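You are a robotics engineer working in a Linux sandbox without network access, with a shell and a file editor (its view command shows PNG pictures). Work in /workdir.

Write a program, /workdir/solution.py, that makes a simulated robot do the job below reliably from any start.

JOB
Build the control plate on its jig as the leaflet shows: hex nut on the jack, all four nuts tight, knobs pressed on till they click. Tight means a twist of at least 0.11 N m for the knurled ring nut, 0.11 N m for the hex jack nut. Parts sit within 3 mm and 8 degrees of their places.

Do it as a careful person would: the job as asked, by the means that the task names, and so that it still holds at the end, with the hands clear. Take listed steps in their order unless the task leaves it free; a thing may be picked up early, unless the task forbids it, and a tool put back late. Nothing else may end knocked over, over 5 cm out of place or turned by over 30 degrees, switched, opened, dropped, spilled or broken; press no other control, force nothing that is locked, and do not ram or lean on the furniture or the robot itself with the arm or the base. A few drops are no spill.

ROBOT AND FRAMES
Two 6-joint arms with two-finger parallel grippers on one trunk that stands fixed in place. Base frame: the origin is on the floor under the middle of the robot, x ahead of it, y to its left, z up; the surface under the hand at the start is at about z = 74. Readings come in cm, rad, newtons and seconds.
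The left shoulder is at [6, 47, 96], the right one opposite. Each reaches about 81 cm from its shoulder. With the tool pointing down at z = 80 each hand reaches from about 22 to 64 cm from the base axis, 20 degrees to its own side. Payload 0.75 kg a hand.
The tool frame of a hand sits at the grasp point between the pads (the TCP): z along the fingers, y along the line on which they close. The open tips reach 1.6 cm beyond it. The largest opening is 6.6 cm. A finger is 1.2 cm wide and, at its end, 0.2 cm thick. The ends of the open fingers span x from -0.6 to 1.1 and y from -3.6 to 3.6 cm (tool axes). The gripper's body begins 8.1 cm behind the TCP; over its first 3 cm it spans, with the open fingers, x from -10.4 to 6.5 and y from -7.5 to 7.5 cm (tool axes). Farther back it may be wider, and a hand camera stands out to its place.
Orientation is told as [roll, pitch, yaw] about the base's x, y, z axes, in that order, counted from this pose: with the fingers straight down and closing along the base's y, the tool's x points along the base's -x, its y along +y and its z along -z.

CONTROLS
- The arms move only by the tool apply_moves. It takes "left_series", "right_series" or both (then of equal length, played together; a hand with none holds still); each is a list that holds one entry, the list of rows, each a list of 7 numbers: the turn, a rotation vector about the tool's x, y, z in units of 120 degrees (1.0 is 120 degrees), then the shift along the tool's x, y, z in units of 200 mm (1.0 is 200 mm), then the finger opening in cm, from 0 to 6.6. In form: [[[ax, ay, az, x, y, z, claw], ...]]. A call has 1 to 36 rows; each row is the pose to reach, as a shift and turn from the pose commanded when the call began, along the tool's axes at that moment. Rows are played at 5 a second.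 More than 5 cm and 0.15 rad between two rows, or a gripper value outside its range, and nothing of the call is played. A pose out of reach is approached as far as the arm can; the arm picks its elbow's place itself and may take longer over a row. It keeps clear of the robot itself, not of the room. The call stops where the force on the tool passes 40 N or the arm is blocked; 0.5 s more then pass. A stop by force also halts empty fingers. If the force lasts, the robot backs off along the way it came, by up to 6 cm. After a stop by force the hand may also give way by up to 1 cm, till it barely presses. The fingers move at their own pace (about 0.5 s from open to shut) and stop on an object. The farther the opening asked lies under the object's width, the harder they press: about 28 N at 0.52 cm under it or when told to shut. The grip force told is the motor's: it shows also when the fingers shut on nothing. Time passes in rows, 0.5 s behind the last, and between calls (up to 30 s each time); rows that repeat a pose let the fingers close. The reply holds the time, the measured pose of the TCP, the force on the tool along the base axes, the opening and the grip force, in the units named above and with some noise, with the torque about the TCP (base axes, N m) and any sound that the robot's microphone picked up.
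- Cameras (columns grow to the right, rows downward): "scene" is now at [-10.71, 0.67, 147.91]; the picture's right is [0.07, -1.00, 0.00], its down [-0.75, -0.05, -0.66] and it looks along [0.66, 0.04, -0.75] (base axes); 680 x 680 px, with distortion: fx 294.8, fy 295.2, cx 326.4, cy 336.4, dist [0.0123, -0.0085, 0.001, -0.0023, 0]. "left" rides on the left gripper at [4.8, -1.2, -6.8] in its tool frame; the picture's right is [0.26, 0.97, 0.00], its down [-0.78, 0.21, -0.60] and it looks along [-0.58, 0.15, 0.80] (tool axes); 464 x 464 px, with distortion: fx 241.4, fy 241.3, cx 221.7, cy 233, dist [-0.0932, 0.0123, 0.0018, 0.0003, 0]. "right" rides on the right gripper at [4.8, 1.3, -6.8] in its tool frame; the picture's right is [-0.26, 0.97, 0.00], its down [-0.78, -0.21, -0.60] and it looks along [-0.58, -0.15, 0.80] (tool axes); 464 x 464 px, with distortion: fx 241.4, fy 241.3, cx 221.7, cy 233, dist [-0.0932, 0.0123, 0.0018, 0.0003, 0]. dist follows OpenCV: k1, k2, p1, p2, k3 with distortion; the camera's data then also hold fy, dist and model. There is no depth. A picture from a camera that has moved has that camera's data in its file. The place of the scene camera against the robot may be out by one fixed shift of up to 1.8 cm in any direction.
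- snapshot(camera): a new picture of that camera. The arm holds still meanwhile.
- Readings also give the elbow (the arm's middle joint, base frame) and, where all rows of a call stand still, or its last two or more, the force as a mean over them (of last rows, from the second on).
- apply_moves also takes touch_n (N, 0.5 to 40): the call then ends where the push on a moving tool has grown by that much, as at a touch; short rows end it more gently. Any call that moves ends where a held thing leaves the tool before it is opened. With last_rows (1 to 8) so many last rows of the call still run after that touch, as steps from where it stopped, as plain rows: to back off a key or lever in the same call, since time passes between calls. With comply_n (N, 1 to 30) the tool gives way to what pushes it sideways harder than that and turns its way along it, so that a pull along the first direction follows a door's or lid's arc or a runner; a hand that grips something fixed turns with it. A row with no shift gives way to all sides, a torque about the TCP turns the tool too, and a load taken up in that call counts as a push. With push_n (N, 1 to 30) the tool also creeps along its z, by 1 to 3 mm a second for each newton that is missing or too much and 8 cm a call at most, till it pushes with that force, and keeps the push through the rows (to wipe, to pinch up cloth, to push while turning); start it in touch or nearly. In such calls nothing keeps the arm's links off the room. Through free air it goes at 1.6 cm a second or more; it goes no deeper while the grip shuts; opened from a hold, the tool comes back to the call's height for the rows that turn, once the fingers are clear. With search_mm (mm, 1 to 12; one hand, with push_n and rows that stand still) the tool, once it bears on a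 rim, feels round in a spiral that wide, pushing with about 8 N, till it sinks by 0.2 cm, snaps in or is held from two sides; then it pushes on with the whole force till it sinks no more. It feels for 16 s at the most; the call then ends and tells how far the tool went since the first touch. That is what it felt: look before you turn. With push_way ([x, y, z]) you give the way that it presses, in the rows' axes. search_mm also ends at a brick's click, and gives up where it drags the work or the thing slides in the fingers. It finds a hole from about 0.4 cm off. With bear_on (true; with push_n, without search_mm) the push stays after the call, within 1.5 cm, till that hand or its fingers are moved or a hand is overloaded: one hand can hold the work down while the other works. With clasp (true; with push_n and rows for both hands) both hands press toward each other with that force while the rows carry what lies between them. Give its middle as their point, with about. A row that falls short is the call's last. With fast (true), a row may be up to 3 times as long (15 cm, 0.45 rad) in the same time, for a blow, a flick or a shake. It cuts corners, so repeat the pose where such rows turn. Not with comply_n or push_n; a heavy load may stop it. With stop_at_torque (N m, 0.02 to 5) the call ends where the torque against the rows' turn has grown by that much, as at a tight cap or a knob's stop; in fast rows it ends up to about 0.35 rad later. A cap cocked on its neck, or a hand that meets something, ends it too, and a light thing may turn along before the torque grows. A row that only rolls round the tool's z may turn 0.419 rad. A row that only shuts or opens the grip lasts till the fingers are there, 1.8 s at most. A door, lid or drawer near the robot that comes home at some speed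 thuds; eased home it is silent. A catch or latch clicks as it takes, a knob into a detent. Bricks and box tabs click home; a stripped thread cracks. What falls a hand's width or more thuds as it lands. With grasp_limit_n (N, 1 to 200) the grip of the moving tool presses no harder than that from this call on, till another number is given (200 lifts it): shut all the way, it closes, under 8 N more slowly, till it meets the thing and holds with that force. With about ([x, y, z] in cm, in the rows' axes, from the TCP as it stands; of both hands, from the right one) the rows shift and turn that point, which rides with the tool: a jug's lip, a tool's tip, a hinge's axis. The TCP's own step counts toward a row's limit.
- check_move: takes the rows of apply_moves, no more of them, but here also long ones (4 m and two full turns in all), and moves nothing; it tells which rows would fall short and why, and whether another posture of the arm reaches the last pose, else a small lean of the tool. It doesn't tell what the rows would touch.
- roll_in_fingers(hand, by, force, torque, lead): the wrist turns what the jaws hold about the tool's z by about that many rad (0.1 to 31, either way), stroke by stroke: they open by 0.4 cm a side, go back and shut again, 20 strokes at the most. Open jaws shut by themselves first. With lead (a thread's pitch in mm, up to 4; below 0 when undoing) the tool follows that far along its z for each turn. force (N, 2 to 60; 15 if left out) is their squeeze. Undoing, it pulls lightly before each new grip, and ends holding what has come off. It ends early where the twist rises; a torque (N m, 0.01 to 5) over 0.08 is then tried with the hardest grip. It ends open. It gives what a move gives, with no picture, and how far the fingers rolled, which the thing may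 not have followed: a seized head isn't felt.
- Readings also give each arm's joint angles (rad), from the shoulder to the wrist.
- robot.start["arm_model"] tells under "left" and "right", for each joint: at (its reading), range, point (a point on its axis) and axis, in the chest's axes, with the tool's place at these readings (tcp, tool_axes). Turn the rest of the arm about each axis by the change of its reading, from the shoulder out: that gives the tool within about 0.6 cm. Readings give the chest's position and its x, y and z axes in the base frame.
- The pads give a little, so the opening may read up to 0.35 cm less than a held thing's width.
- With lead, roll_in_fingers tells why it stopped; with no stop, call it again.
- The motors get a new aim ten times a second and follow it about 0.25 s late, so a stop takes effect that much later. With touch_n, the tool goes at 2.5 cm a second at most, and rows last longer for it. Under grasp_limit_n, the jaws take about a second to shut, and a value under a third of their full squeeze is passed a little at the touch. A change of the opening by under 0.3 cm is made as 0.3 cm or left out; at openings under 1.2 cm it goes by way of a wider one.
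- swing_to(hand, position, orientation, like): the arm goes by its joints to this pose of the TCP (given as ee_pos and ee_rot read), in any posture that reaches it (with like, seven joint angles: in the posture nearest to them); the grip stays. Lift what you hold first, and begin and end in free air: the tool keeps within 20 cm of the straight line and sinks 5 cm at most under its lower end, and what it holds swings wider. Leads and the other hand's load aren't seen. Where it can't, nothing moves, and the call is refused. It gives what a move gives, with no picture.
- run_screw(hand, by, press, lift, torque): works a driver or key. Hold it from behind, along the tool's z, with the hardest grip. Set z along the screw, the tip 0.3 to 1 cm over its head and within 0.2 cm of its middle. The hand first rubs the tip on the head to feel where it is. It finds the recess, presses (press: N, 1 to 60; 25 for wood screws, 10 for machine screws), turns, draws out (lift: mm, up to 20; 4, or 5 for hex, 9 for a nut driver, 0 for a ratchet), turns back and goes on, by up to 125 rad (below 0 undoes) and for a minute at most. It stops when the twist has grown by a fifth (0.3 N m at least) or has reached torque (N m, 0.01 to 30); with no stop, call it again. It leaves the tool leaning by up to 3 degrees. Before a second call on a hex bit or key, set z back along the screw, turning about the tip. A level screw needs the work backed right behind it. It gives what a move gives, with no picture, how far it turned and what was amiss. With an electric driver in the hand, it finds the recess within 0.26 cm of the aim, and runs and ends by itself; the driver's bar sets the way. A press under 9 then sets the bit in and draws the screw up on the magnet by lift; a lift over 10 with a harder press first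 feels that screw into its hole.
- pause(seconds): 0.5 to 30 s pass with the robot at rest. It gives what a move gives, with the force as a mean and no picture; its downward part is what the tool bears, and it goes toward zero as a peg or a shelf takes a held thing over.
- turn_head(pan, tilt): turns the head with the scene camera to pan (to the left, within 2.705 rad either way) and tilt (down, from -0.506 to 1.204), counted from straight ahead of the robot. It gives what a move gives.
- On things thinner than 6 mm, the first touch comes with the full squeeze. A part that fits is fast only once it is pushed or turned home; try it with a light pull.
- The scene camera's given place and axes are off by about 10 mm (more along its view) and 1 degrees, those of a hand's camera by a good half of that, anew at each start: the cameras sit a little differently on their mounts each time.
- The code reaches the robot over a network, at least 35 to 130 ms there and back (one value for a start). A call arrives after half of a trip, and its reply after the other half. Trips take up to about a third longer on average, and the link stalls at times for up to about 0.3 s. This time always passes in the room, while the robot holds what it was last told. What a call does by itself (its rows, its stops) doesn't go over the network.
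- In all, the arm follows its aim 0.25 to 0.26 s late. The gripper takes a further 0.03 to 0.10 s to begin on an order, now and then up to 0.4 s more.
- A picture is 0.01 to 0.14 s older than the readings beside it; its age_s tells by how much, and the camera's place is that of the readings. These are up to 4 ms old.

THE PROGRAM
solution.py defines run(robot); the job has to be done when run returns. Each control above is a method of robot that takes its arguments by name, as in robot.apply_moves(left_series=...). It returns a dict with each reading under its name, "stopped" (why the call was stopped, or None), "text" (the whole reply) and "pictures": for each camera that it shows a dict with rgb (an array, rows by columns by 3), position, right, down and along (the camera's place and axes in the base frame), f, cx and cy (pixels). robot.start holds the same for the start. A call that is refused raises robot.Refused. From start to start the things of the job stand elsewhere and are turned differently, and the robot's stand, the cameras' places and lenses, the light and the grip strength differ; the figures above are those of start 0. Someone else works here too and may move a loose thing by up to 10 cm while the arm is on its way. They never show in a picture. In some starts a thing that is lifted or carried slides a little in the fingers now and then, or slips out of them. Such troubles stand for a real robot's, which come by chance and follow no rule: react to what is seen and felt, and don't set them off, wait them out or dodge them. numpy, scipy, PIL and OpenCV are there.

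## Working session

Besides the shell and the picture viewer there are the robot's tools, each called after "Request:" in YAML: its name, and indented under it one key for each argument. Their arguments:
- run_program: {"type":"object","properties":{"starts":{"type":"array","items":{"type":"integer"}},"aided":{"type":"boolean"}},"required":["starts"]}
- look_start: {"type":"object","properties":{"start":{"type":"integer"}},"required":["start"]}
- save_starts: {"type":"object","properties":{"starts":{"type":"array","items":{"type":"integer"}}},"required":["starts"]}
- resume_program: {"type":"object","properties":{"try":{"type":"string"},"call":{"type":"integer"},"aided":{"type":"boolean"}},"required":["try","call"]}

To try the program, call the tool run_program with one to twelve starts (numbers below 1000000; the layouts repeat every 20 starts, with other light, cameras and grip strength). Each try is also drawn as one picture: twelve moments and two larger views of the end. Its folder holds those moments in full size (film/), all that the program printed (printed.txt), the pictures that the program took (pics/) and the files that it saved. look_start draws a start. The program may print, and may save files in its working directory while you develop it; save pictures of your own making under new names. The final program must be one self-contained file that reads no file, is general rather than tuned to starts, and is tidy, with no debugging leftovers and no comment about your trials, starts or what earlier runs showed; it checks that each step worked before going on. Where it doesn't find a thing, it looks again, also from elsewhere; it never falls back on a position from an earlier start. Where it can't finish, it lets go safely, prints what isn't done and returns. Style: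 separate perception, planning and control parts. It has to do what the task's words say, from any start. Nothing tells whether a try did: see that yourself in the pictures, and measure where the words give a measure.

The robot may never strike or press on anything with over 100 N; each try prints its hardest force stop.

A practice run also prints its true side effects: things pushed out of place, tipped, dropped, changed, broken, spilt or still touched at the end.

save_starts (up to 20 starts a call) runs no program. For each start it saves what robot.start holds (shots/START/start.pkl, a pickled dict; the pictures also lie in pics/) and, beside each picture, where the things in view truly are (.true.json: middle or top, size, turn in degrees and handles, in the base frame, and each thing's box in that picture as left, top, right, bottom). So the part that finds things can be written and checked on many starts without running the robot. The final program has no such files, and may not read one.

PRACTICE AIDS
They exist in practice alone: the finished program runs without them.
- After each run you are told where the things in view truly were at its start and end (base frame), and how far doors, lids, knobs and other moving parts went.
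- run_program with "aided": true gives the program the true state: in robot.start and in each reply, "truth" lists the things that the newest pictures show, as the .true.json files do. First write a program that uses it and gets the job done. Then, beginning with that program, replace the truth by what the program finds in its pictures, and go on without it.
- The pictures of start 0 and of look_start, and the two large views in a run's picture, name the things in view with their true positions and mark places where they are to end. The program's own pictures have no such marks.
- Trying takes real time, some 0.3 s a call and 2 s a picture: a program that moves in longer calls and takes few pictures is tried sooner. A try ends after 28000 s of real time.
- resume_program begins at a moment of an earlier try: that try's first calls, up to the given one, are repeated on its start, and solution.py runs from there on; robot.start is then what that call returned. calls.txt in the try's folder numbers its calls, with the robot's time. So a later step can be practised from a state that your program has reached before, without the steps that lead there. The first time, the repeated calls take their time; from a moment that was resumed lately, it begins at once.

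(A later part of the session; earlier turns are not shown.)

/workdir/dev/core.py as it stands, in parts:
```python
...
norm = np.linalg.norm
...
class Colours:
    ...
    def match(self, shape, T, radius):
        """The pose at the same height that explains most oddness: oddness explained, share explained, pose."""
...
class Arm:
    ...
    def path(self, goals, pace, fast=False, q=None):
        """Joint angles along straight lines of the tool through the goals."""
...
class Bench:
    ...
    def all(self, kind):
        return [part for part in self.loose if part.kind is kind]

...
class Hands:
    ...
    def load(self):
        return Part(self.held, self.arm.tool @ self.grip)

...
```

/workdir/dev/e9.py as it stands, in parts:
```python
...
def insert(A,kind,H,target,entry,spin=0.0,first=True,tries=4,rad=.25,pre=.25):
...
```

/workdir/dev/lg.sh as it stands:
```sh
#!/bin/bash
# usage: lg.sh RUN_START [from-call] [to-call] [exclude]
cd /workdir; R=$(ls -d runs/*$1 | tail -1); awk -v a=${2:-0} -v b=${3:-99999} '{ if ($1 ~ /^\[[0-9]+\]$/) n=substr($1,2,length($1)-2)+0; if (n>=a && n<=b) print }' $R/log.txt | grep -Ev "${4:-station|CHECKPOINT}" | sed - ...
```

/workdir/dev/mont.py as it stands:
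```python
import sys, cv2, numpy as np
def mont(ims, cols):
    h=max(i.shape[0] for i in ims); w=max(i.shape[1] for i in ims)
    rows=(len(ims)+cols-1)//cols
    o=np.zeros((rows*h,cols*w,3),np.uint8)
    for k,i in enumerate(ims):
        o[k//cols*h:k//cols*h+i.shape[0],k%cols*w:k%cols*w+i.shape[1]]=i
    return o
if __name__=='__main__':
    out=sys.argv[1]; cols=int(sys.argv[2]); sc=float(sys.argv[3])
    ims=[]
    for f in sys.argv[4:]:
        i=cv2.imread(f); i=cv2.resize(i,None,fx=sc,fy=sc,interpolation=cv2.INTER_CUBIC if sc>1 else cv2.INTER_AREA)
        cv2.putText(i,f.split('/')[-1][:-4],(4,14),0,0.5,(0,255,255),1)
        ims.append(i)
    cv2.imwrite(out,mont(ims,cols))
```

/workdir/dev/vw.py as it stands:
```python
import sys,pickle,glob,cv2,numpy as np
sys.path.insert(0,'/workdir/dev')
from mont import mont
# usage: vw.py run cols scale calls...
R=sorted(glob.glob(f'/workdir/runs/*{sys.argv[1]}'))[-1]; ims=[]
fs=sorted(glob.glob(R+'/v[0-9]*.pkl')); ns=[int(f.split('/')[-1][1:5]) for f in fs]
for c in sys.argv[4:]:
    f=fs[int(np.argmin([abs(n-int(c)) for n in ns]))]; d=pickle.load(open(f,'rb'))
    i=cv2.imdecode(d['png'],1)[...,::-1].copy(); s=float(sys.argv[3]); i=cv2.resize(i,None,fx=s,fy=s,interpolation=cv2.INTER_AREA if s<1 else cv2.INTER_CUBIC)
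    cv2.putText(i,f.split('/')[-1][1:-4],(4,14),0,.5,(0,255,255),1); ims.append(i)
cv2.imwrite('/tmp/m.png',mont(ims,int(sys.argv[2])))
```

View /tmp/m1.png

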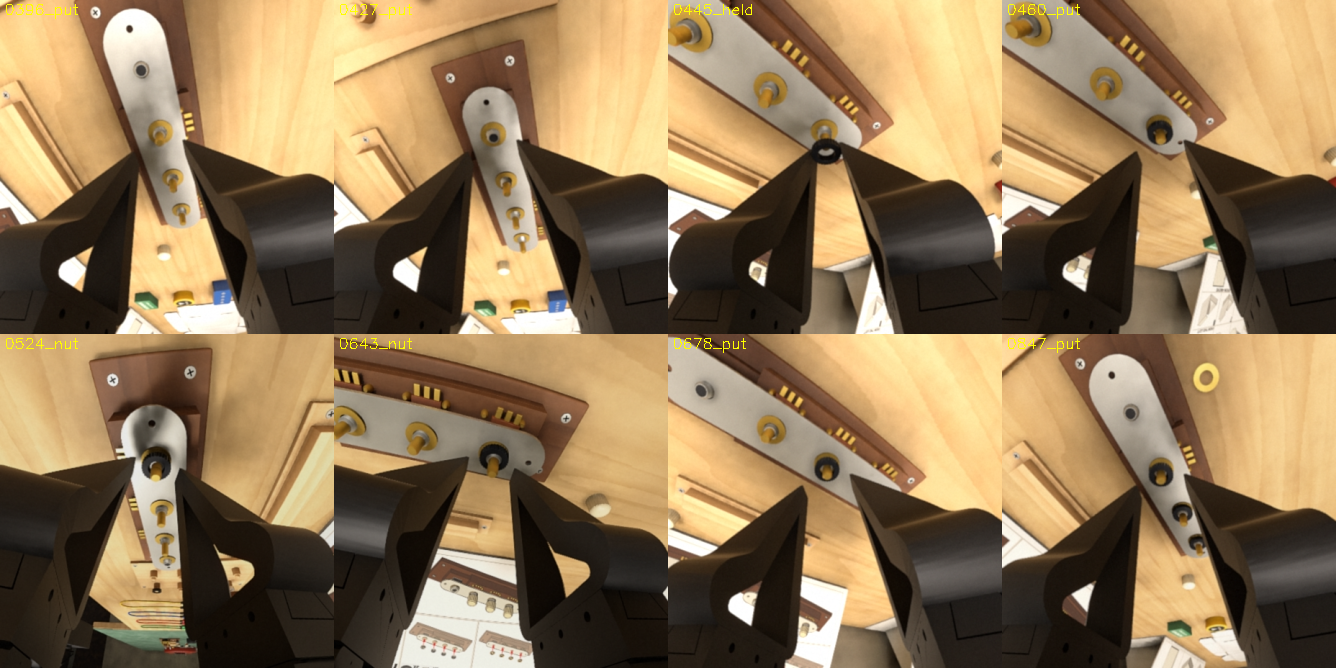

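View /tmp/m2.png

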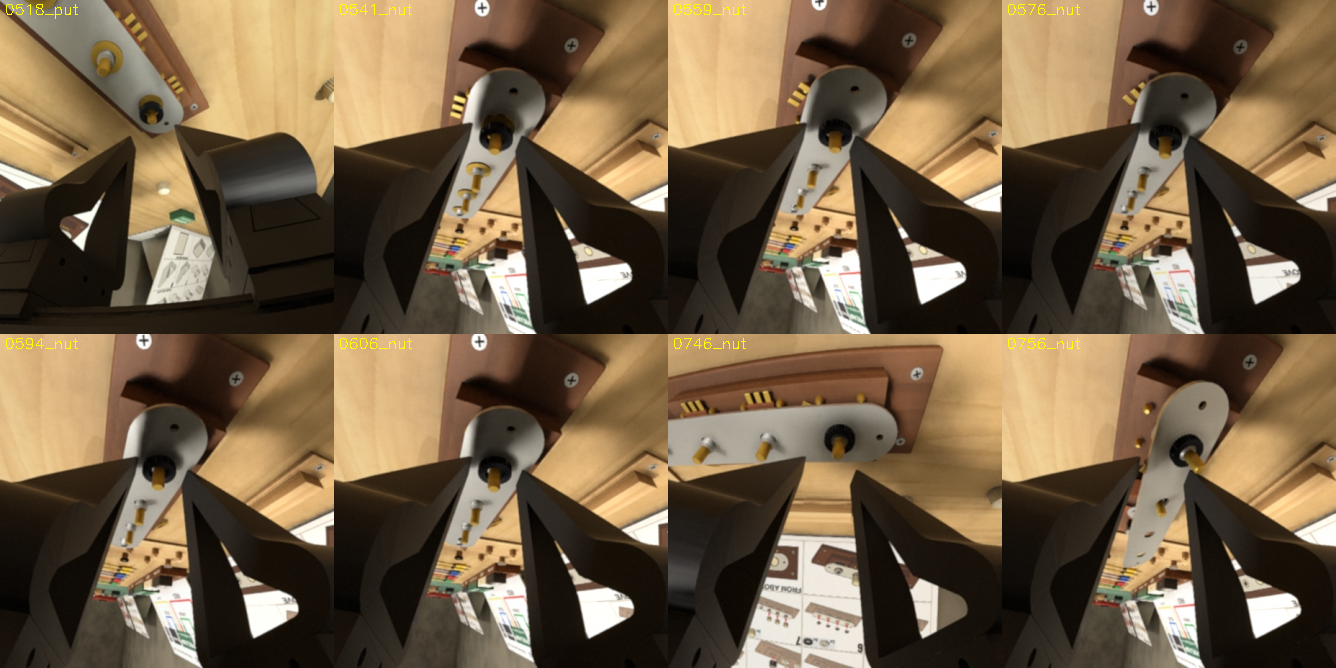

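```bash
cd /workdir; ls *.png 2>/dev/null | head -20; ls /tmp/*leaf* dev/*leaf* 2>/dev/null; cat > /tmp/lf.py <<'E'
import sys; sys.path.insert(0,'/workdir/dev')
import glob,pickle,cv2,numpy as np
from core import *
best=[]
for f in glob.glob('/workdir/runs/031_*/v*found.pkl'):
    d=pickle.load(open(f,'rb')); T=d['T']
    c=np.array([[18,-14,0],[18,14,0],[18+.65*17,14,17],[18+.65*17,-14,17.]])
    l=(c-T[:3,3])@T[:3,:3]; p=l[:,:2]/l[:,2:]*240+230
    if (l[:,2]>0).all():
        m=np.zeros((464,464),np.uint8); cv2.fillConvexPoly(m,p.astype(np.int32),1)
        im=cv2.imdecode(d['png'],1); best.append((((im.min(2)>170)&(m>0)).sum(),f))
best.sort(reverse=True); print(best[:6])
from mont import mont
cv2.imwrite('/tmp/m.png',mont([cv2.resize(cv2.imdecode(pickle.load(open(f,'rb'))['png'],1)[::-1,::-1,::-1],None,fx=1.4,fy=1.4,interpolation=cv2.INTER_CUBIC) for _,f in best[:2]],2))
E
python /tmp/lf.py
```

```text
[(np.int64(43217), '/workdir/runs/031_start109/v0144_found.pkl'), (np.int64(38106), '/workdir/runs/031_start103/v0123_found.pkl'), (np.int64(30983), '/workdir/runs/031_start118/v0237_found.pkl'), (np.int64(28997), '/workdir/runs/031_start101/v0148_found.pkl'), (np.int64(28940), '/workdir/runs/031_start100/v0151_found.pkl'), (np.int64(26405), '/workdir/runs/031_start101/v1251_found.pkl')]
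```

View /tmp/m.png

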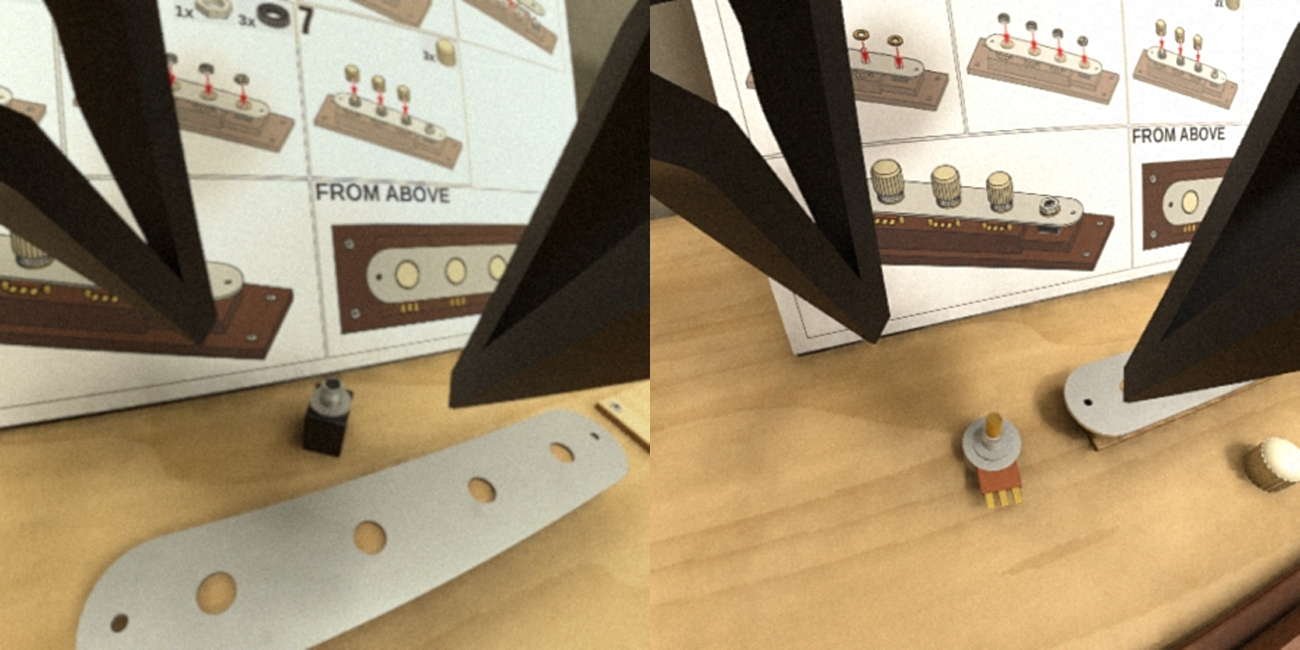

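```bash
cd /workdir; for s in 103 106 109 115; do echo == $s; W=120 dev/lg.sh 031_start$s 0 9999 'station|glide|CHECK|regrip|held|seen|found|gate|home|stroke|press|plan|grip|jig|\] nut|STEP|File|~|Trace|^ |^$|TEXT.*stopped in row.*torque|TEXT.*twist' | sed -e 's/\["left joints.*//' -e 's/\["right joints.*//'| head -48; done
```

```text
== 103
[86] put pot 0.715 [0.012 6.312 1.796] [-0.016 0.003 0.004]
[121] put pot 0.714 [0.007 2.093 1.803] [-0.006 0.006 0.019]
[152] put pot 0.714 [0.003 -2.122 1.797] [-0.01 0. -0.006]
[182] put jack 0.698 [0.061 -6.259 0.807] [0.012 -0.018 -0.013]
[216] put plate 0.939 [-0.028 -0.045 3.031] [-0.003 0.008 -0.006]
[246] put washer 0.720 [-14.993 -4.514 0.053] [0. -0. -0.001]
[290] put washer 0.780 [-0.064 6.342 3.283] [0.004 -0.002 0.001]
[321] put washer 0.689 [-15.008 -4.479 0.032] [0. -0. -0.002]
[367] put washer 0.783 [-0.018 2.154 3.316] [-0.003 0.006 0.001]
[400] put washer 0.590 [-10.073 0.509 0.069] [0. -0. -0.]
[436] put washer 0.752 [-0.048 -2.226 3.322] [0.021 -0.014 0. ]
[468] put washer 0.818 [0.016 -6.406 3.344] [0.021 -0.024 -0. ]
[498] put ring nut 0.725 [0.009 6.257 3.875] [0.007 0.004 -0.004]
[648] put ring nut 0.795 [0.015 2.105 3.861] [-0.007 0.014 0.001]
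[789] TEXT left stopped in row 5 (left hand): the force on the tool passed its limit at 40 N (the readings are from afte
[842] TROUBLE the fingers missed the ring nut
[944] TROUBLE the ring nut does not get tight
[1061] put ring nut 0.783 [0.015 -2.094 3.918] [0. 0.008 0. ]
[1242] TROUBLE the ring nut does not get tight
[1356] TROUBLE the ring nut does not get tight
[1381] TEXT right stopped in row 18 (right hand): the force on the tool passed its limit at 45 N (the readings are from 
[1392] TEXT right stopped in row 17 (right hand): the force on the tool passed its limit at 40 N (the readings are from 
[1469] put hex nut 0.657 [0.039 -6.304 3.905] [-0.016 -0.013 -0.015]
[1585] put knob 0.688 [0.013 6.319 4.096] [-0.026 -0.016 0.008]
[1594] TEXT left None 
[1598] knob 0.603 [-0.008 6.282 3.984]
[1626] put knob 0.633 [-15.073 -4.573 0.003] [-0. 0. -0.002]
[1654] put knob 0.776 [0.003 2.097 4.022] [-0.007 -0.013 0.028]
[1662] TEXT left None 
[1666] knob 0.635 [0.035 2.103 3.968]
[1722] TROUBLE the knob does not go into its place
[1737] put knob 0.559 [-9.91 0.301 0.131] [-0. -0. -0.004]
[1743] TROUBLE the knob is no longer where it was
[1786] put knob 0.769 [0.035 -2.134 4.043] [0.005 -0.016 -0.045]
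[1796] TEXT right None 
[1800] knob 0.840 [0.03 -2.116 3.938]
[1802] DONE
== 106
[86] put pot 0.710 [0.021 6.255 1.822] [-0.013 -0.005 -0.027]
[109] put pot 0.695 [0.004 2.078 1.779] [0.009 -0.014 0.016]
[139] put pot 0.746 [-0.023 -2.129 1.803] [-0.025 -0.004 0.002]
[166] put jack 0.659 [-0.045 -6.124 0.97 ] [0.041 0.01 -0.005]
[201] put plate 0.857 [0.004 0.01 3.084] [0.005 -0.009 -0.001]
[236] TROUBLE the washer has left the fingers
[267] put washer 0.470 [-9.994 -9.473 0.053] [0. 0. 0.]
[366] TROUBLE the washer does not go into its place
[377] put washer 0.738 [-9.964 -9.475 0.03 ] [0. 0. 0.001]
[465] TROUBLE the washer does not go into its place
[468] TROUBLE in recovery the arm was stopped
[559] TROUBLE the washer does not go into its place
[570] put washer 0.732 [-10.077 -9.487 0.053] [0. 0. 0.]
[665] TROUBLE the washer does not go into its place
[679] put washer 0.722 [-9.965 -9.569 0.014] [0. 0. -0.001]
[767] TROUBLE the washer does not go into its place
[779] put washer 0.752 [-9.986 -9.517 -0.001] [0. 0. 0.001]
core.Trouble: the washer could not be fitted
== 109
[88] put pot 0.713 [0.025 6.251 1.822] [-0.008 -0.013 -0.002]
[117] put pot 0.694 [0.063 2.125 1.863] [0. -0.001 -0.002]
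[142] put pot 0.673 [0.015 -2.132 1.835] [0.01 -0.003 -0.024]
[177] put jack 0.636 [0.027 -6.341 0.797] [-0.031 -0.011 0.006]
[210] put plate 0.826 [-0.021 0.011 3.095] [0.002 -0.02 -0.002]
[232] put washer 0.645 [-15.092 -4.553 -0.001] [-0. 0. -0.001]
[273] put washer 0.761 [-0.059 6.379 3.255] [-0.013 -0.009 -0. ]
[302] put washer 0.878 [-0.073 2.132 3.234] [0.008 -0.004 -0.001]
[340] put washer 0.772 [-0.064 -2.15 3.308] [0.011 -0.005 0. ]
[367] put washer 0.802 [-0.004 -6.417 3.322] [0.009 -0.002 0. ]
[386] put ring nut 0.787 [-14.979 -4.349 0.028] [0. -0. -0.]
[423] put ring nut 0.666 [0.049 6.248 3.827] [0.002 -0.008 0.002]
[605] put ring nut 0.633 [0.165 2.056 4.042] [-0.013 0.044 -0.01 ]
[605] TROUBLE the ring nut does not sit right
[708] TROUBLE the ring nut does not go into its place
[721] put ring nut 0.904 [-9.865 -7.041 0.034] [-0. 0. -0.009]
[815] TROUBLE the ring nut does not go into its place
[829] put ring nut 0.755 [-10.088 -6.924 -0.001] [0. 0. -0.001]
[922] TROUBLE the ring nut does not go into its place
[932] put ring nut 0.751 [-10.066 -6.901 0.026] [-0. 0. 0.]
[1019] TROUBLE the ring nut does not go into its place
[1033] put ring nut 0.773 [-10.042 -7.018 0.015] [0. 0. 0.004]
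[1117] TROUBLE the ring nut does not go into its place
[1132] put ring nut 0.785 [-10.146 -6.861 -0.001] [-0. 0. -0.003]
[1205] TROUBLE the ring nut does not go into its place
[1219] put ring nut 0.737 [-10.073 -7.036 0.011] [0. -0. 0.002]
core.Trouble: the ring nut could not be fitted
== 115
[92] put pot 0.679 [0.014 6.334 1.827] [0.006 -0.014 0.028]
[121] put pot 0.687 [0.041 2.12 1.834] [0.012 -0.003 0.005]
[150] put pot 0.623 [-0.048 -2.072 1.76 ] [0.03 0.025 0.032]
[171] put jack 0.691 [-15.003 5.409 0.049] [-0.001 -0. 0.021]
[199] put jack 0.604 [0.014 -6.307 0.877] [0.007 -0.01 -0.014]
[236] put plate 0.827 [-0.048 0.013 3.114] [-0.008 -0.008 -0.003]
[240] TROUBLE the washer cannot be taken
[245] TROUBLE the washer cannot be taken
[250] TROUBLE the washer cannot be taken
[255] TROUBLE the washer cannot be taken
[260] TROUBLE the washer cannot be taken
[265] TROUBLE the washer cannot be taken
[270] TROUBLE the washer cannot be taken
core.Trouble: the washer could not be fitted
```

```bash
cd /workdir; W=170 dev/lg.sh 031_start109 540 660 'station|CHECK|found|plan' | sed -e 's/\["left joints.*//' -e 's/\["right joints.*//'; python dev/vw.py 031_start109 4 0.72 367 423 545 570 590 605 640 700; cp /tmp/m.png /tmp/m1.png; echo; W=170 dev/lg.sh 031_start103 725 850 'station|CHECK|found|plan|glide'| sed -e 's/\["left joints.*//' -e 's/\["right joints.*//'
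```

```text
[543] glide 7 [0.022 0.057 -0.011]
[544] gate 4.980 [-0.022 -0.057 5.091] 4.702 [-0.072 -0.121 4.702] [-8.4 -10.7 2.3]
[547] glide 3 [0.05 0.024 0.016]
[549] home 3.650 [0.069 0.123 4.039] [-0.9 -1. 8.3]
[551] home 3.650 [0.202 0.293 4.031] [0.4 0.9 7.3]
[553] held ring nut 0.590 0.569 [0.028 -0.021 0.018 -0.011 0.011 0.001]
[555] held ring nut 0.587 0.593 [-0.003 -0.005 0.001 -0.002 0.009 -0.003]
[559] glide 4 [0.006 -0.022 -0.048]
[561] gate 4.980 [-0.006 0.022 5.128] 5.158 [-0.074 -0.039 4.55 ] [-7.1 -10.8 0. ]
[563] home 3.650 [-0.029 0.053 4.399] [-9.3 -11.8 0.3]
[565] home 3.650 [0.094 0.111 4.077] [-9.6 -12.8 0.8]
[567] home 3.650 [0.122 0.184 3.982] [-6.2 -8.2 2.6]
[569] home 3.650 [0.168 0.235 3.981] [-7.6 -11.6 4.7]
[571] home 3.650 [0.239 0.307 3.969] [2.5 2.1 11.5]
[573] held ring nut 0.605 0.635 [0.001 0.007 0.015 0.019 -0.024 0.001]
[577] glide 4 [-0.033 0. 0.005]
[579] gate 4.980 [0.033 -0. 5.075] 5.074 [0.06 -0.033 4.884] [-6.6 -8.9 -0.1]
[581] held ring nut 0.567 0.560 [0.003 0.001 0.011 0.008 -0.009 -0. ]
[589] glide 8 [0.206 0.234 -0.075]
[591] gate 4.980 [-0.206 -0.234 5.155] 4.866 [0.094 -0.126 4.516] [-0.4 -1.3 1.7]
[593] home 3.650 [-0.046 -0.054 4.206] [-6.7 -8.3 0.3]
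[595] home 3.650 [0.099 0.086 4.06 ] [9.3 12.1 3.3]
[597] home 3.650 [0.162 0.087 3.947] [6.7 8.3 5.2]
[599] home 3.650 [0.146 0.107 3.959] [1.2 1.4 3.1]
[601] home 3.650 [0.157 0.162 3.912] [3.6 5.4 12.1]
[605] put ring nut 0.633 [0.165 2.056 4.042] [-0.013 0.044 -0.01 ]
[605] TROUBLE the ring nut does not sit right
[618] seen ring nut 0.774 [0.006 0.016 0.004 0. -0. 0.01 ]
[622] glide 3 [-0.077 -0.05 -0.058]
[623] grip [-0.077 -0.05 -0.058] 1.560 32.800 [-2.451 -21.198 1.82 ]
[624] held ring nut 0.766 0.790 [0.001 -0.019 0.006 0.004 -0.003 0.001]
[627] held ring nut 0.726 0.714 [-0.001 -0.009 0. 0.002 -0.003 0.002]
[634] glide 7 [-0.085 0.047 0.107]
[635] gate 4.980 [0.085 -0.047 4.973] 4.758 [0.111 -0.042 4.758] [-10.5 -12.5 0.5]
[644] glide 8 [-0.04 -0.038 -0.393]
[646] home 3.650 [0.069 0.159 4.421] [4.8 5.3 12.6]
[648] home 3.650 [0.08 0.221 4.419] [-0.5 -1.2 14.4]
[650] held ring nut 0.587 0.722 [-0.078 -0.108 0.123 -0.091 0.058 -0.024]
[652] held ring nut 0.689 0.695 [-0.008 -0.001 0.002 0.003 0.003 -0.003]
[655] glide 3 [0.001 -0.018 -0.006]
[657] gate 4.980 [-0.001 0.018 5.086] 5.077 [0.008 -0.052 5.01 ] [-10.5 -11.9 2.2]
[659] held ring nut 0.648 0.657 [-0.009 0. 0.004 0.004 0.005 -0.003]

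[727] regrip [-0.007 -0.106 0.047] 1.570 [0.036 2.041 3.547]
[731] stroke True 0.130 5.200 5.185 False [-0.23 -0.21 0.01] [-0.052 2.067 3.493] [-2.6 1.8 1.4] 1.570 -0.006
[733] nut 36.274 0.671 [0.004 2.07 3.444] 0.492 0.000
[743] regrip [0.01 -0.07 -0.019] 1.570 [0.013 2.023 3.513]
[745] TEXT left stopped in row 11 (left hand): the torque grew by the amount asked; the commanded pose is now the measured one 
[745] stroke True 0.130 5.200 1.166 True [0. 0. -0.15] [-0.037 2.006 3.467] [4.9 -5.3 4.2] 1.590 0.000
[747] nut 37.432 0.698 [-0.015 2.075 3.421] 0.229 -0.004
[754] regrip [0.007 0.042 -0.044] 1.570 [0.003 1.887 3.648]
[758] TEXT left stopped in row 1 (left hand): the held thing left the tool; the commanded pose is now the measured one 
[758] stroke True 0.190 5.200 5.058 True [0.17 0.16 0.01] [1.096 2.309 4.159] [10.3 -10.3 0.4] 0.000 0.000
[760] nut 42.488 0.689 [0.002 2.093 3.339] 0.233 0.002
[773] regrip [0.058 -0.042 0.05 ] 1.570 [-0.001 2.021 3.542]
[775] TEXT left stopped in row 18 (left hand): the torque grew by the amount asked; the commanded pose is now the measured one 
[775] stroke True 0.190 5.200 1.958 True [0.3 0.16 -0.11] [-0.167 2.095 3.465] [8.2 -9.2 2.6] 1.570 0.000
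[777] nut 44.433 0.630 [-0.013 2.092 3.389] 0.452 -0.005
[786] regrip [0.059 -0.033 0.024] 1.570 [0.007 1.968 3.59 ]
[789] TEXT left stopped in row 5 (left hand): the force on the tool passed its limit at 40 N (the readings are from after the stop); the commanded pose is now the measure
[789] stroke True 0.190 5.200 2.984 True [-0.12 -0.18 -0.03] [-0.209 3.562 3.46 ] [0. -0.5 3.9] 0.000 0.000
[791] nut 47.416 0.746 [-0.001 2.108 3.403] 0.217 -0.003
[802] regrip [-0.08 0.086 -0.009] 1.570 [0.105 1.862 3.592]
[804] TEXT left stopped in row 16 (left hand): the held thing left the tool; the commanded pose is now the measured one 
[804] stroke True 0.190 5.200 1.806 True [-0.13 -0.15 0.02] [-1.449 1.949 3.504] [-5.2 5.7 2. ] 0.000 0.000
[806] nut 49.214 0.689 [-0.01 2.096 3.413] 0.052 -0.005
[817] regrip [-0.032 -0.019 -0.03 ] 1.590 [0.04 1.973 3.474]
[819] TEXT left stopped in row 16 (left hand): the torque grew by the amount asked; the commanded pose is now the measured one 
[819] stroke True 0.190 5.200 1.717 True [0.1 -0.15 -0.05] [-0.871 1.987 3.489] [0.3 -0.7 4.2] 1.410 0.000
[821] nut 50.926 0.739 [-0.012 2.077 3.443] 0.325 -0.007
[824] regrip [0.075 0.083 -0.085] 1.570 [-0.009 1.887 3.698]
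[828] stroke True 0.190 5.200 5.189 False [0.1 0.21 0.09] [0.246 1.986 3.984] [9.2 -10.8 5.5] 0.490 -0.014
[830] nut 56.117 0.606 [0.022 2.064 3.366] 0.148 -0.002
[842] regrip [0.006 0.148 -1.426] 0.000 [0.013 1.738 5.05 ]
[842] TROUBLE the fingers missed the ring nut
```

View /tmp/m1.png

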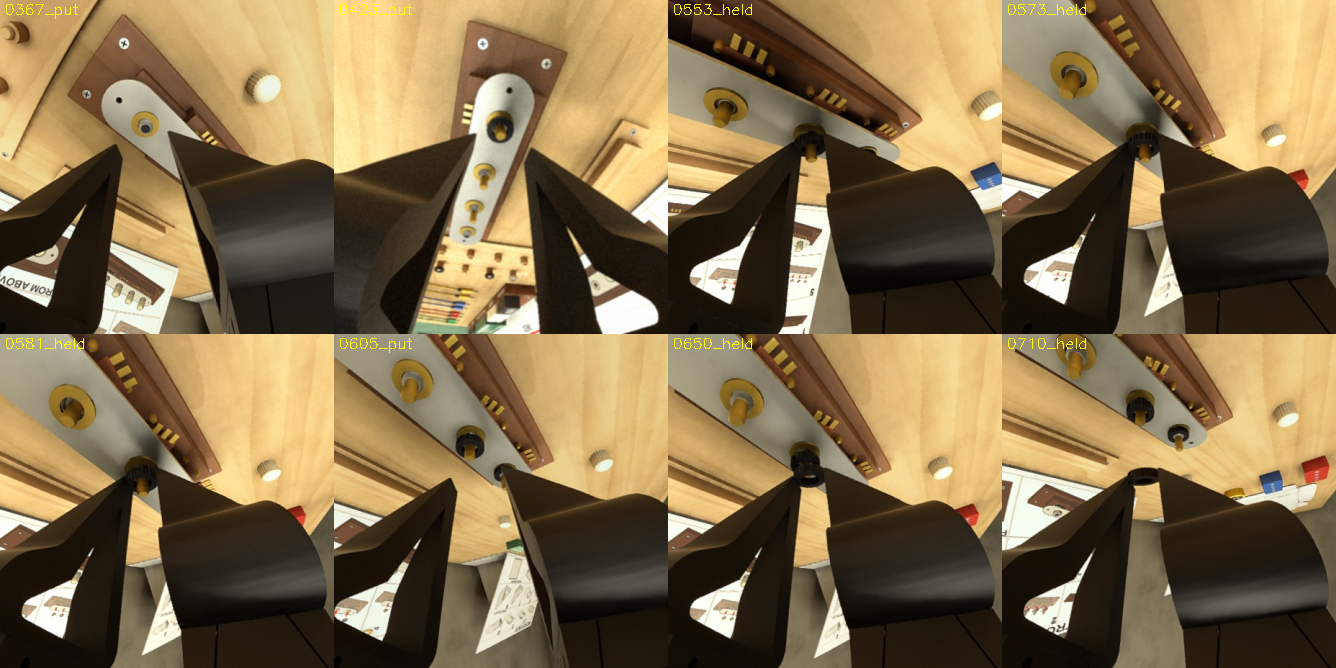

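```bash
cd /workdir; for r in runs/031_*; do awk -v r=$r '/STEP/{st=$3" "$4} /\] grip/{g=$0} /stroke|regrip/{g="nut"} /left the tool/{ if (g!="nut") print r, $1, st, "|", substr(g,1,90)} /no longer|has left/{print r,$0} /thud/{print r,$1,st,"THUD"}' $r/log.txt; done | sed 's/  */ /g' | cut -c1-170; echo; echo big slides; grep -h "\] held" runs/031_*/log.txt | sed 's/[][]/ /g' | awk '{n=NF; s=sqrt($(n-5)^2+$(n-4)^2+$(n-3)^2); a=sqrt($(n-2)^2+$(n-1)^2+$n^2); k=$3; c[k]++; b=($(n-6)>$(n-7))?$(n-6):$(n-7); if (b<0.45) lo[k]++; if (s>0.15||a>0.1) m[k]++} END{for(k in c) print k,c[k],"low",lo[k]+0,"slid",m[k]+0}'; for s in 102; do W=170 dev/lg.sh 031_start$s 318 395 'station|CHECK|found|glide'| sed -e 's/\["left joints.*//' -e 's/\["right joints.*//'; done
```

```text
runs/031_start100 [228] 5 washer | [226] grip [ 0.125 0.07 -0.179] 1.650 23.000 [ -2.547 -16.199 1.774]
runs/031_start102 [331] 6 washer | [329] grip [0.025 0.042 0.018] 1.630 33.300 [ 10.258 -17.414 0.642]
runs/031_start102 [351] 6 washer | [349] grip [-0.042 0.029 0.061] 1.630 32.800 [ 9.982 -17.297 0.642]
runs/031_start102 [371] 6 washer | [369] grip [0.004 0.05 0.025] 1.630 33.300 [ 10.072 -17.411 0.668]
runs/031_start102 [555] 9 ring THUD
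runs/031_start103 [1743] TROUBLE the knob is no longer where it was
runs/031_start106 [236] TROUBLE the washer has left the fingers
runs/031_start106 [468] 5 washer | [390] grip [-0.022 -0.067 -0.028] 1.680 30.800 [-9.934 -9.509 -0.002]

big slides
hex 9 low 0 slid 3
washer 136 low 7 slid 6
jack 40 low 0 slid 1
plate 25 low 0 slid 4
ring 106 low 2 slid 8
pot 103 low 0 slid 1
knob 26 low 0 slid 0
[318] put washer 0.645 [0.014 6.234 3.212] [0.008 -0.017 0. ]
[318] STEP 6 washer
[318] plan washer 0.990 right [9.812 -17.65 0.481] 12.002 True True [0. 2.1 3.28]
[320] plan washer 0.989 right [9.838 -17.7 0.481] 12.003 True True [0. 2.1 3.28]
[322] seen washer 0.725 [0.065 0.047 0.002 0. -0. 0.002]
[329] grip [0.025 0.042 0.018] 1.630 33.300 [10.258 -17.414 0.642]
[330] held washer 0.675 0.688 [0.049 0.097 0.038 0.005 -0.004 0. ]
[331] TEXT right stopped in row 4 (right hand): the held thing left the tool; the commanded pose is now the measured one 
[331] TROUBLE the arm was stopped
[337] plan washer 0.990 right [9.697 -17.435 0.48 ] 12.001 True True [0. 2.1 3.28]
[339] plan washer 0.989 right [9.714 -17.435 0.481] 12.003 True True [0. 2.1 3.28]
[341] seen washer 0.642 [0.033 -0.022 0.003 0. -0. 0.002]
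[349] grip [-0.042 0.029 0.061] 1.630 32.800 [9.982 -17.297 0.642]
[350] held washer 0.668 0.677 [0.016 0.025 0.016 0.009 -0.007 0. ]
[351] TEXT right stopped in row 3 (right hand): the held thing left the tool; the commanded pose is now the measured one 
[351] TROUBLE the arm was stopped
[357] plan washer 0.991 right [9.754 -17.433 0.48 ] 12.001 True True [0. 2.1 3.28]
[359] plan washer 0.989 right [9.767 -17.439 0.481] 12.003 True True [0. 2.1 3.28]
[361] seen washer 0.655 [0.067 -0.009 0.003 0. -0. 0.001]
[369] grip [0.004 0.05 0.025] 1.630 33.300 [10.072 -17.411 0.668]
[370] held washer 0.725 0.681 [0.036 0.052 0.026 0.007 -0.006 0.001]
[371] TEXT right stopped in row 4 (right hand): the held thing left the tool; the commanded pose is now the measured one 
[371] TROUBLE the arm was stopped
[377] plan washer 0.992 right [10.094 -17.39 0.48 ] 12.001 True True [0. 2.1 3.28]
[379] plan washer 0.991 right [10.104 -17.377 0.481] 12.002 True True [0. 2.1 3.28]
[381] seen washer 0.706 [0.078 0.017 0.002 0. -0. 0. ]
[391] grip [0.053 -0.054 0.01 ] 1.630 33.000 [10.342 -17.103 0.641]
[392] held washer 0.707 0.716 [0.003 -0.006 0.005 0.01 -0.005 0.001]
[395] held washer 0.650 0.650 [-0. -0.021 -0.004 0.002 0. -0.001]
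```

```bash
cd /workdir; cat dev/harness.py; cat > /tmp/mv.py <<'E'
import re,glob,numpy as np
for r in sorted(glob.glob('/workdir/runs/031_*')+glob.glob('/workdir/runs/027_*')):
    first=[];step=-1;puts=[];out=[]
    for l in open(r+'/log.txt'):
        if ' STEP ' in l: step=int(l.split()[2])
        m=re.match(r'\[(\d+)\] put (.*?) \d\.\d+ \[(.*?)\]',l)
        if m: puts.append((m[2],np.array(m[3].split(),float)))
        if ' found ' in l:
            for k,p,y,t,e,s in eval(l[l.index(']',l.index('found'))+1:]):
                p=np.array(p)
                if step<0: first.append((k,p))
                elif s>1.0 and all(k!=k2 or np.linalg.norm(p[:2]-p2[:2])>1.3 for k2,p2 in first+puts): out.append((l.split()[0],step,k,p.tolist(),s)); first.append((k,p))
    print(r[-12:],out)
E
python /tmp/mv.py;  W=170 dev/lg.sh 031_start103 1666 1790 'station|CHECK|glide'
```

```text
import pickle, os, time, glob
import numpy as np
import core
from core import *
class Counted:
    """counts calls, keeps truth"""
    def __init__(s,robot): s.r=robot; s.start=robot.start; s.Refused=robot.Refused; s.truth=robot.start.get('truth'); s.last=None
    def __getattr__(s,n):
        if n.startswith('__') or n=='r': raise AttributeError(n)
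        f=getattr(s.r,n)
        def g(**k):
            core.CALLS[0]+=1
            r=f(**k)
            if 'truth' in r: s.truth=r['truth']
            s.last=r
            return r
        return g
    def __reduce__(s): return (int,())
def begin(robot):
    core.LOG[0]=open('log.txt','w')
    return Counted(robot)
def save(name,state):
    pickle.dump((core.CALLS[0],state),open(f'ck_{name}.pkl','wb')); note('CHECKPOINT',name); print('ck',name,core.CALLS[0])
def load(path):
    n,state=pickle.load(open(path,'rb')); core.CALLS[0]=n
    return state
def truth_parts(truth,origin):
    out=[]
    if isinstance(truth,dict): truth=truth['things']
    for t in truth:
        c=np.array(t['centre'])-origin; yaw=deg(t['yaw']+90)
        k={'control pot':POT,'jack socket':JACK,'bare control plate':PLATE,'brass washer':WASHER,'knurled ring nut':RING_NUT,'hex jack nut':HEX_NUT,'cream dome knob':KNOB}.get(t['name'])
        if k is None: continue
        c[2]-=k.height/2
        if k is POT: c[:2]+=0.65*np.array([np.cos(yaw),np.sin(yaw)])
        if k in (POT,JACK,KNOB) and c[2]<0.3: c[2]=0
        out.append((k,upright(c,yaw)))
    return out
def overlay(view,items,scale=2,centre=None,half=None):
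    im=cv2.resize(view.rgb[...,::-1],None,fx=scale,fy=scale,interpolation=cv2.INTER_CUBIC)
    for shape,T,col in items:
        idx=view.visible(shape,T)
        if len(idx)==0: continue
        for p in view.pixels(carry(T,shape.points[idx])):
            cv2.circle(im,tuple(np.round(((p+.5)*scale-.5)*16).astype(int)),12,col,-1,cv2.LINE_AA,4)
    if centre is not None:
        c=(view.pixels(np.array(centre,float))*scale).astype(int); h=int(half*scale)
        im=cv2.copyMakeBorder(im,h,h,h,h,0); c=np.clip(c,0,464*scale); im=im[c[1]:c[1]+2*h,c[0]:c[0]+2*h]
    return im
s/027_start0 []
/027_start12 []
/027_start15 [('[314]', 6, 'washer', [-16.4, 9.4, 0.0], 1.28)]
031_start100 [('[443]', 7, 'washer', [0.7, -3.4, 3.3], 1.13), ('[1311]', 15, 'washer', [-6.8, 1.9, 0.0], 1.22)]
031_start101 [('[1047]', 12, 'washer', [-5.2, -6.0, 0.0], 1.25)]
031_start102 []
031_start103 [('[1758]', 15, 'knob', [-15.7, -7.5, -0.0], 1.1)]
031_start104 []
031_start106 []
031_start107 []
031_start109 []
031_start111 []
031_start115 []
031_start117 []
031_start118 []
[1666] knob 0.635 [0.035 2.103 3.968]
[1666] STEP 15 knob
[1666] plan knob 0.807 left [6.765 1.406 -0.001] 16.001 False True [0. -2.1 4.2]
[1668] found [6.765 1.406 0. ] [('knob', [6.8, 1.5, -0.0], 0, 0, 0.74, 1.24)]
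[1668] plan knob 0.792 left [6.775 1.473 -0.001] 16.009 False True [0. -2.1 4.2]
[1670] seen knob 0.656 [0.035 0.003 -0.001 0. 0. -0.028]
[1674] grip [0.035 -0.051 0.045] 1.880 24.800 [6.833 1.372 0.406]
[1675] held knob 0.586 0.588 [-0.036 0.05 -0.045 -0.001 -0. -0.001]
[1678] held knob 0.710 0.723 [0.023 -0.02 0.006 -0.022 -0.016 0.005]
[1686] gate 4.980 [-0.015 -0.078 5.174] 5.176 [-0.059 -0.178 5.174] [-2.9 4.6 5.8]
[1688] held knob 0.710 0.714 [0.014 -0.007 -0. -0.005 -0.01 0.003]
[1698] gate 4.980 [0.085 -0.023 5.172] 5.159 [0.196 -0.142 5.146] [8.4 -10.6 11.2]
[1700] held knob 0.696 0.707 [0.004 -0.003 0.005 -0.003 -0.007 0.003]
[1702] held knob 0.744 0.746 [-0.007 0.002 -0.001 -0.001 0.003 0.004]
[1712] gate 4.980 [-0.001 -0.03 5.185] 5.164 [0.289 -0.259 5.141] [1.2 -2.2 9.7]
[1714] held knob 0.753 0.762 [0.003 -0.002 0.003 -0.003 0. 0.003]
[1721] gate 4.980 [0.023 -0.057 5.167] 5.166 [0.106 -0.12 5.167] [-11.6 13.5 5.7]
[1722] TROUBLE the knob does not go into its place
[1724] held knob 0.728 0.728 [0.015 -0.015 -0.003 -0.007 -0.013 0.003]
[1726] held knob 0.684 0.692 [-0.006 0.008 0.005 0.015 0.012 -0.002]
[1732] home 0.000 [0.066 -0.099 0.152] [-0.1 -0.6 8.6]
[1733] home 0.000 [0.111 -0.176 0.131] [-0.1 -1.1 9.1]
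[1737] put knob 0.559 [-9.91 0.301 0.131] [-0. -0. -0.004]
[1737] plan knob 0.051 right [-9.91 0.301 0.131] 2.999 False True [0. -2.1 4.2]
[1741] found [-9.91 0.301 0. ] []
[1741] plan knob 0.047 right [-9.91 0.301 0.131] 2.999 False True [0. -2.1 4.2]
[1743] seen knob 0.042 [-0.3 0.078 -0. 0. 0. 0.002]
[1743] TROUBLE the knob is no longer where it was
[1746] plan knob 0.046 right [-9.91 0.301 0.131] 2.999 False True [0. -2.1 4.2]
[1748] found [-9.91 0.301 0. ] []
[1752] found [-9. 22. 0.] []
[1754] found [9. 24. 0.] []
[1756] found [12. 8. 0.] []
[1758] found [-9. 6. 0.] [('knob', [-15.7, -7.5, -0.0], -1, 0, 0.8, 1.1)]
[1758] plan knob 0.043 right [-15.739 -7.474 -0. ] 2.999 False True [0. -2.1 4.2]
[1762] found [-15.739 -7.474 0. ] [('knob', [-16.2, -7.4, -0.0], 3, 0, 0.64, 1.28)]
[1762] plan knob 0.040 right [-16.161 -7.394 -0.002] 3.003 False True [0. -2.1 4.2]
[1764] seen knob 0.617 [-0.001 -0.015 -0.001 -0. 0. 0.011]
[1770] grip [-0.006 0.004 -0.07 ] 1.880 25.300 [-16.111 -7.344 0.433]
[1771] held knob 0.671 0.666 [0.02 0.018 0.003 -0.001 -0.007 0.006]
[1774] held knob 0.744 0.749 [0.004 -0.008 0.008 0.003 0.009 -0.003]
[1776] held knob 0.695 0.695 [-0.007 0.002 -0.002 0.001 -0.011 0.004]
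[1780] gate 4.980 [-0.033 0.008 4.944] 4.893 [-0.13 -0.017 4.529] [-10.9 -13.5 0.1]
[1782] home 4.200 [-0.019 0.004 4.239] [1.8 1.3 2.7]
[1786] put knob 0.769 [0.035 -2.134 4.043] [0.005 -0.016 -0.045]
```

```bash
cd /workdir; for a in "101 735 781" "100 1029 1054" "100 1178 1196"; do set -- $a; W=150 dev/lg.sh 031_start$1 $2 $3 'station|CHECK|TEXT'; echo; done; python - <<'E'
import re,glob,numpy as np,collections
g=collections.defaultdict(list)
for r in glob.glob('/workdir/runs/031_*'):
    last=None
    for l in open(r+'/log.txt'):
        if ' glide ' in l: last=int(l.split()[2])
        if ' regrip ' in l: g['re'].append(last)
        if '] grip ' in l: g['grip'].append(last)
        if '] gate ' in l: g['gate'].append(last)
for k,v in g.items(): print(k,np.bincount(v))
E
```

```text
[735] nut 25.949 0.606 [0.013 2.082 3.509] 0.233 0.004
[746] glide 8 [-0.129 0.1 -0.641]
[747] regrip [-0.129 0.1 -0.641] 0.460 [0.244 2.1 4.143]
[747] TROUBLE the fingers missed the ring nut
[760] glide 8 [0.016 0.045 -0.471]
[761] regrip [0.016 0.045 -0.471] 0.460 [0.133 2.07 4.083]
[761] TROUBLE the fingers missed the ring nut
[773] glide 7 [-0.059 -0.036 -0.004]
[774] regrip [-0.059 -0.036 -0.004] 1.580 [0.214 2.158 3.613]
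[778] stroke True 0.130 5.200 5.193 False [0.23 -0.17 0.06] [0.04 2.323 3.504] [-4.6 -6.1 1.9] 1.580 0.000
[780] nut 5.191 0.600 [-0.016 2.079 3.458] 0.258 0.002

[1029] stroke True 0.130 5.200 4.789 True [0.09 0.11 -0.12] [-0.559 -2.163 3.454] [1.6 -2.4 0.5] 1.560 0.000
[1031] nut 41.169 0.682 [0.014 -2.126 3.441] 0.537 0.003
[1041] glide 8 [-0.122 0.036 -0.247]
[1042] regrip [-0.122 0.036 -0.247] 0.480 [0.002 -2.414 3.931]
[1042] TROUBLE the fingers missed the ring nut
[1051] glide 2 [0.005 0.003 -0.011]
[1052] regrip [0.005 0.003 -0.011] 1.580 [0.035 -2.264 3.599]
[1054] stroke True 0.130 5.200 0.315 True [-0.15 -0.03 -0.04] [-0.043 -2.172 3.517] [-0.3 -0.8 0.7] 1.560 0.000

[1178] stroke True 0.130 5.251 3.234 True [0.05 0.1 0.05] [-0.035 -5.885 3.407] [1.7 -2.4 3.5] 1.500 0.000
[1180] nut 34.145 0.765 [0.013 -6.254 3.549] 0.293 0.136
[1183] glide 1 [0.087 0.034 -0.095]
[1184] regrip [0.087 0.034 -0.095] 0.000 [0.032 -6.431 4.041]
[1184] TROUBLE the fingers missed the hex nut
[1192] glide 1 [-0.016 0.092 -0.072]
[1193] regrip [-0.016 0.092 -0.072] 1.500 [-0.002 -6.541 3.698]
[1195] stroke True 0.130 5.167 1.266 True [0.04 0.02 0.07] [0.039 -6.324 3.581] [3. -2.9 0.7] 1.470 0.000

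grip [ 0  4 37 35 42 17  6  7 11]
gate [ 0 10 29 29 52 32 22 13 52]
re [53 87 69 27 25 13 15 13 22]
```

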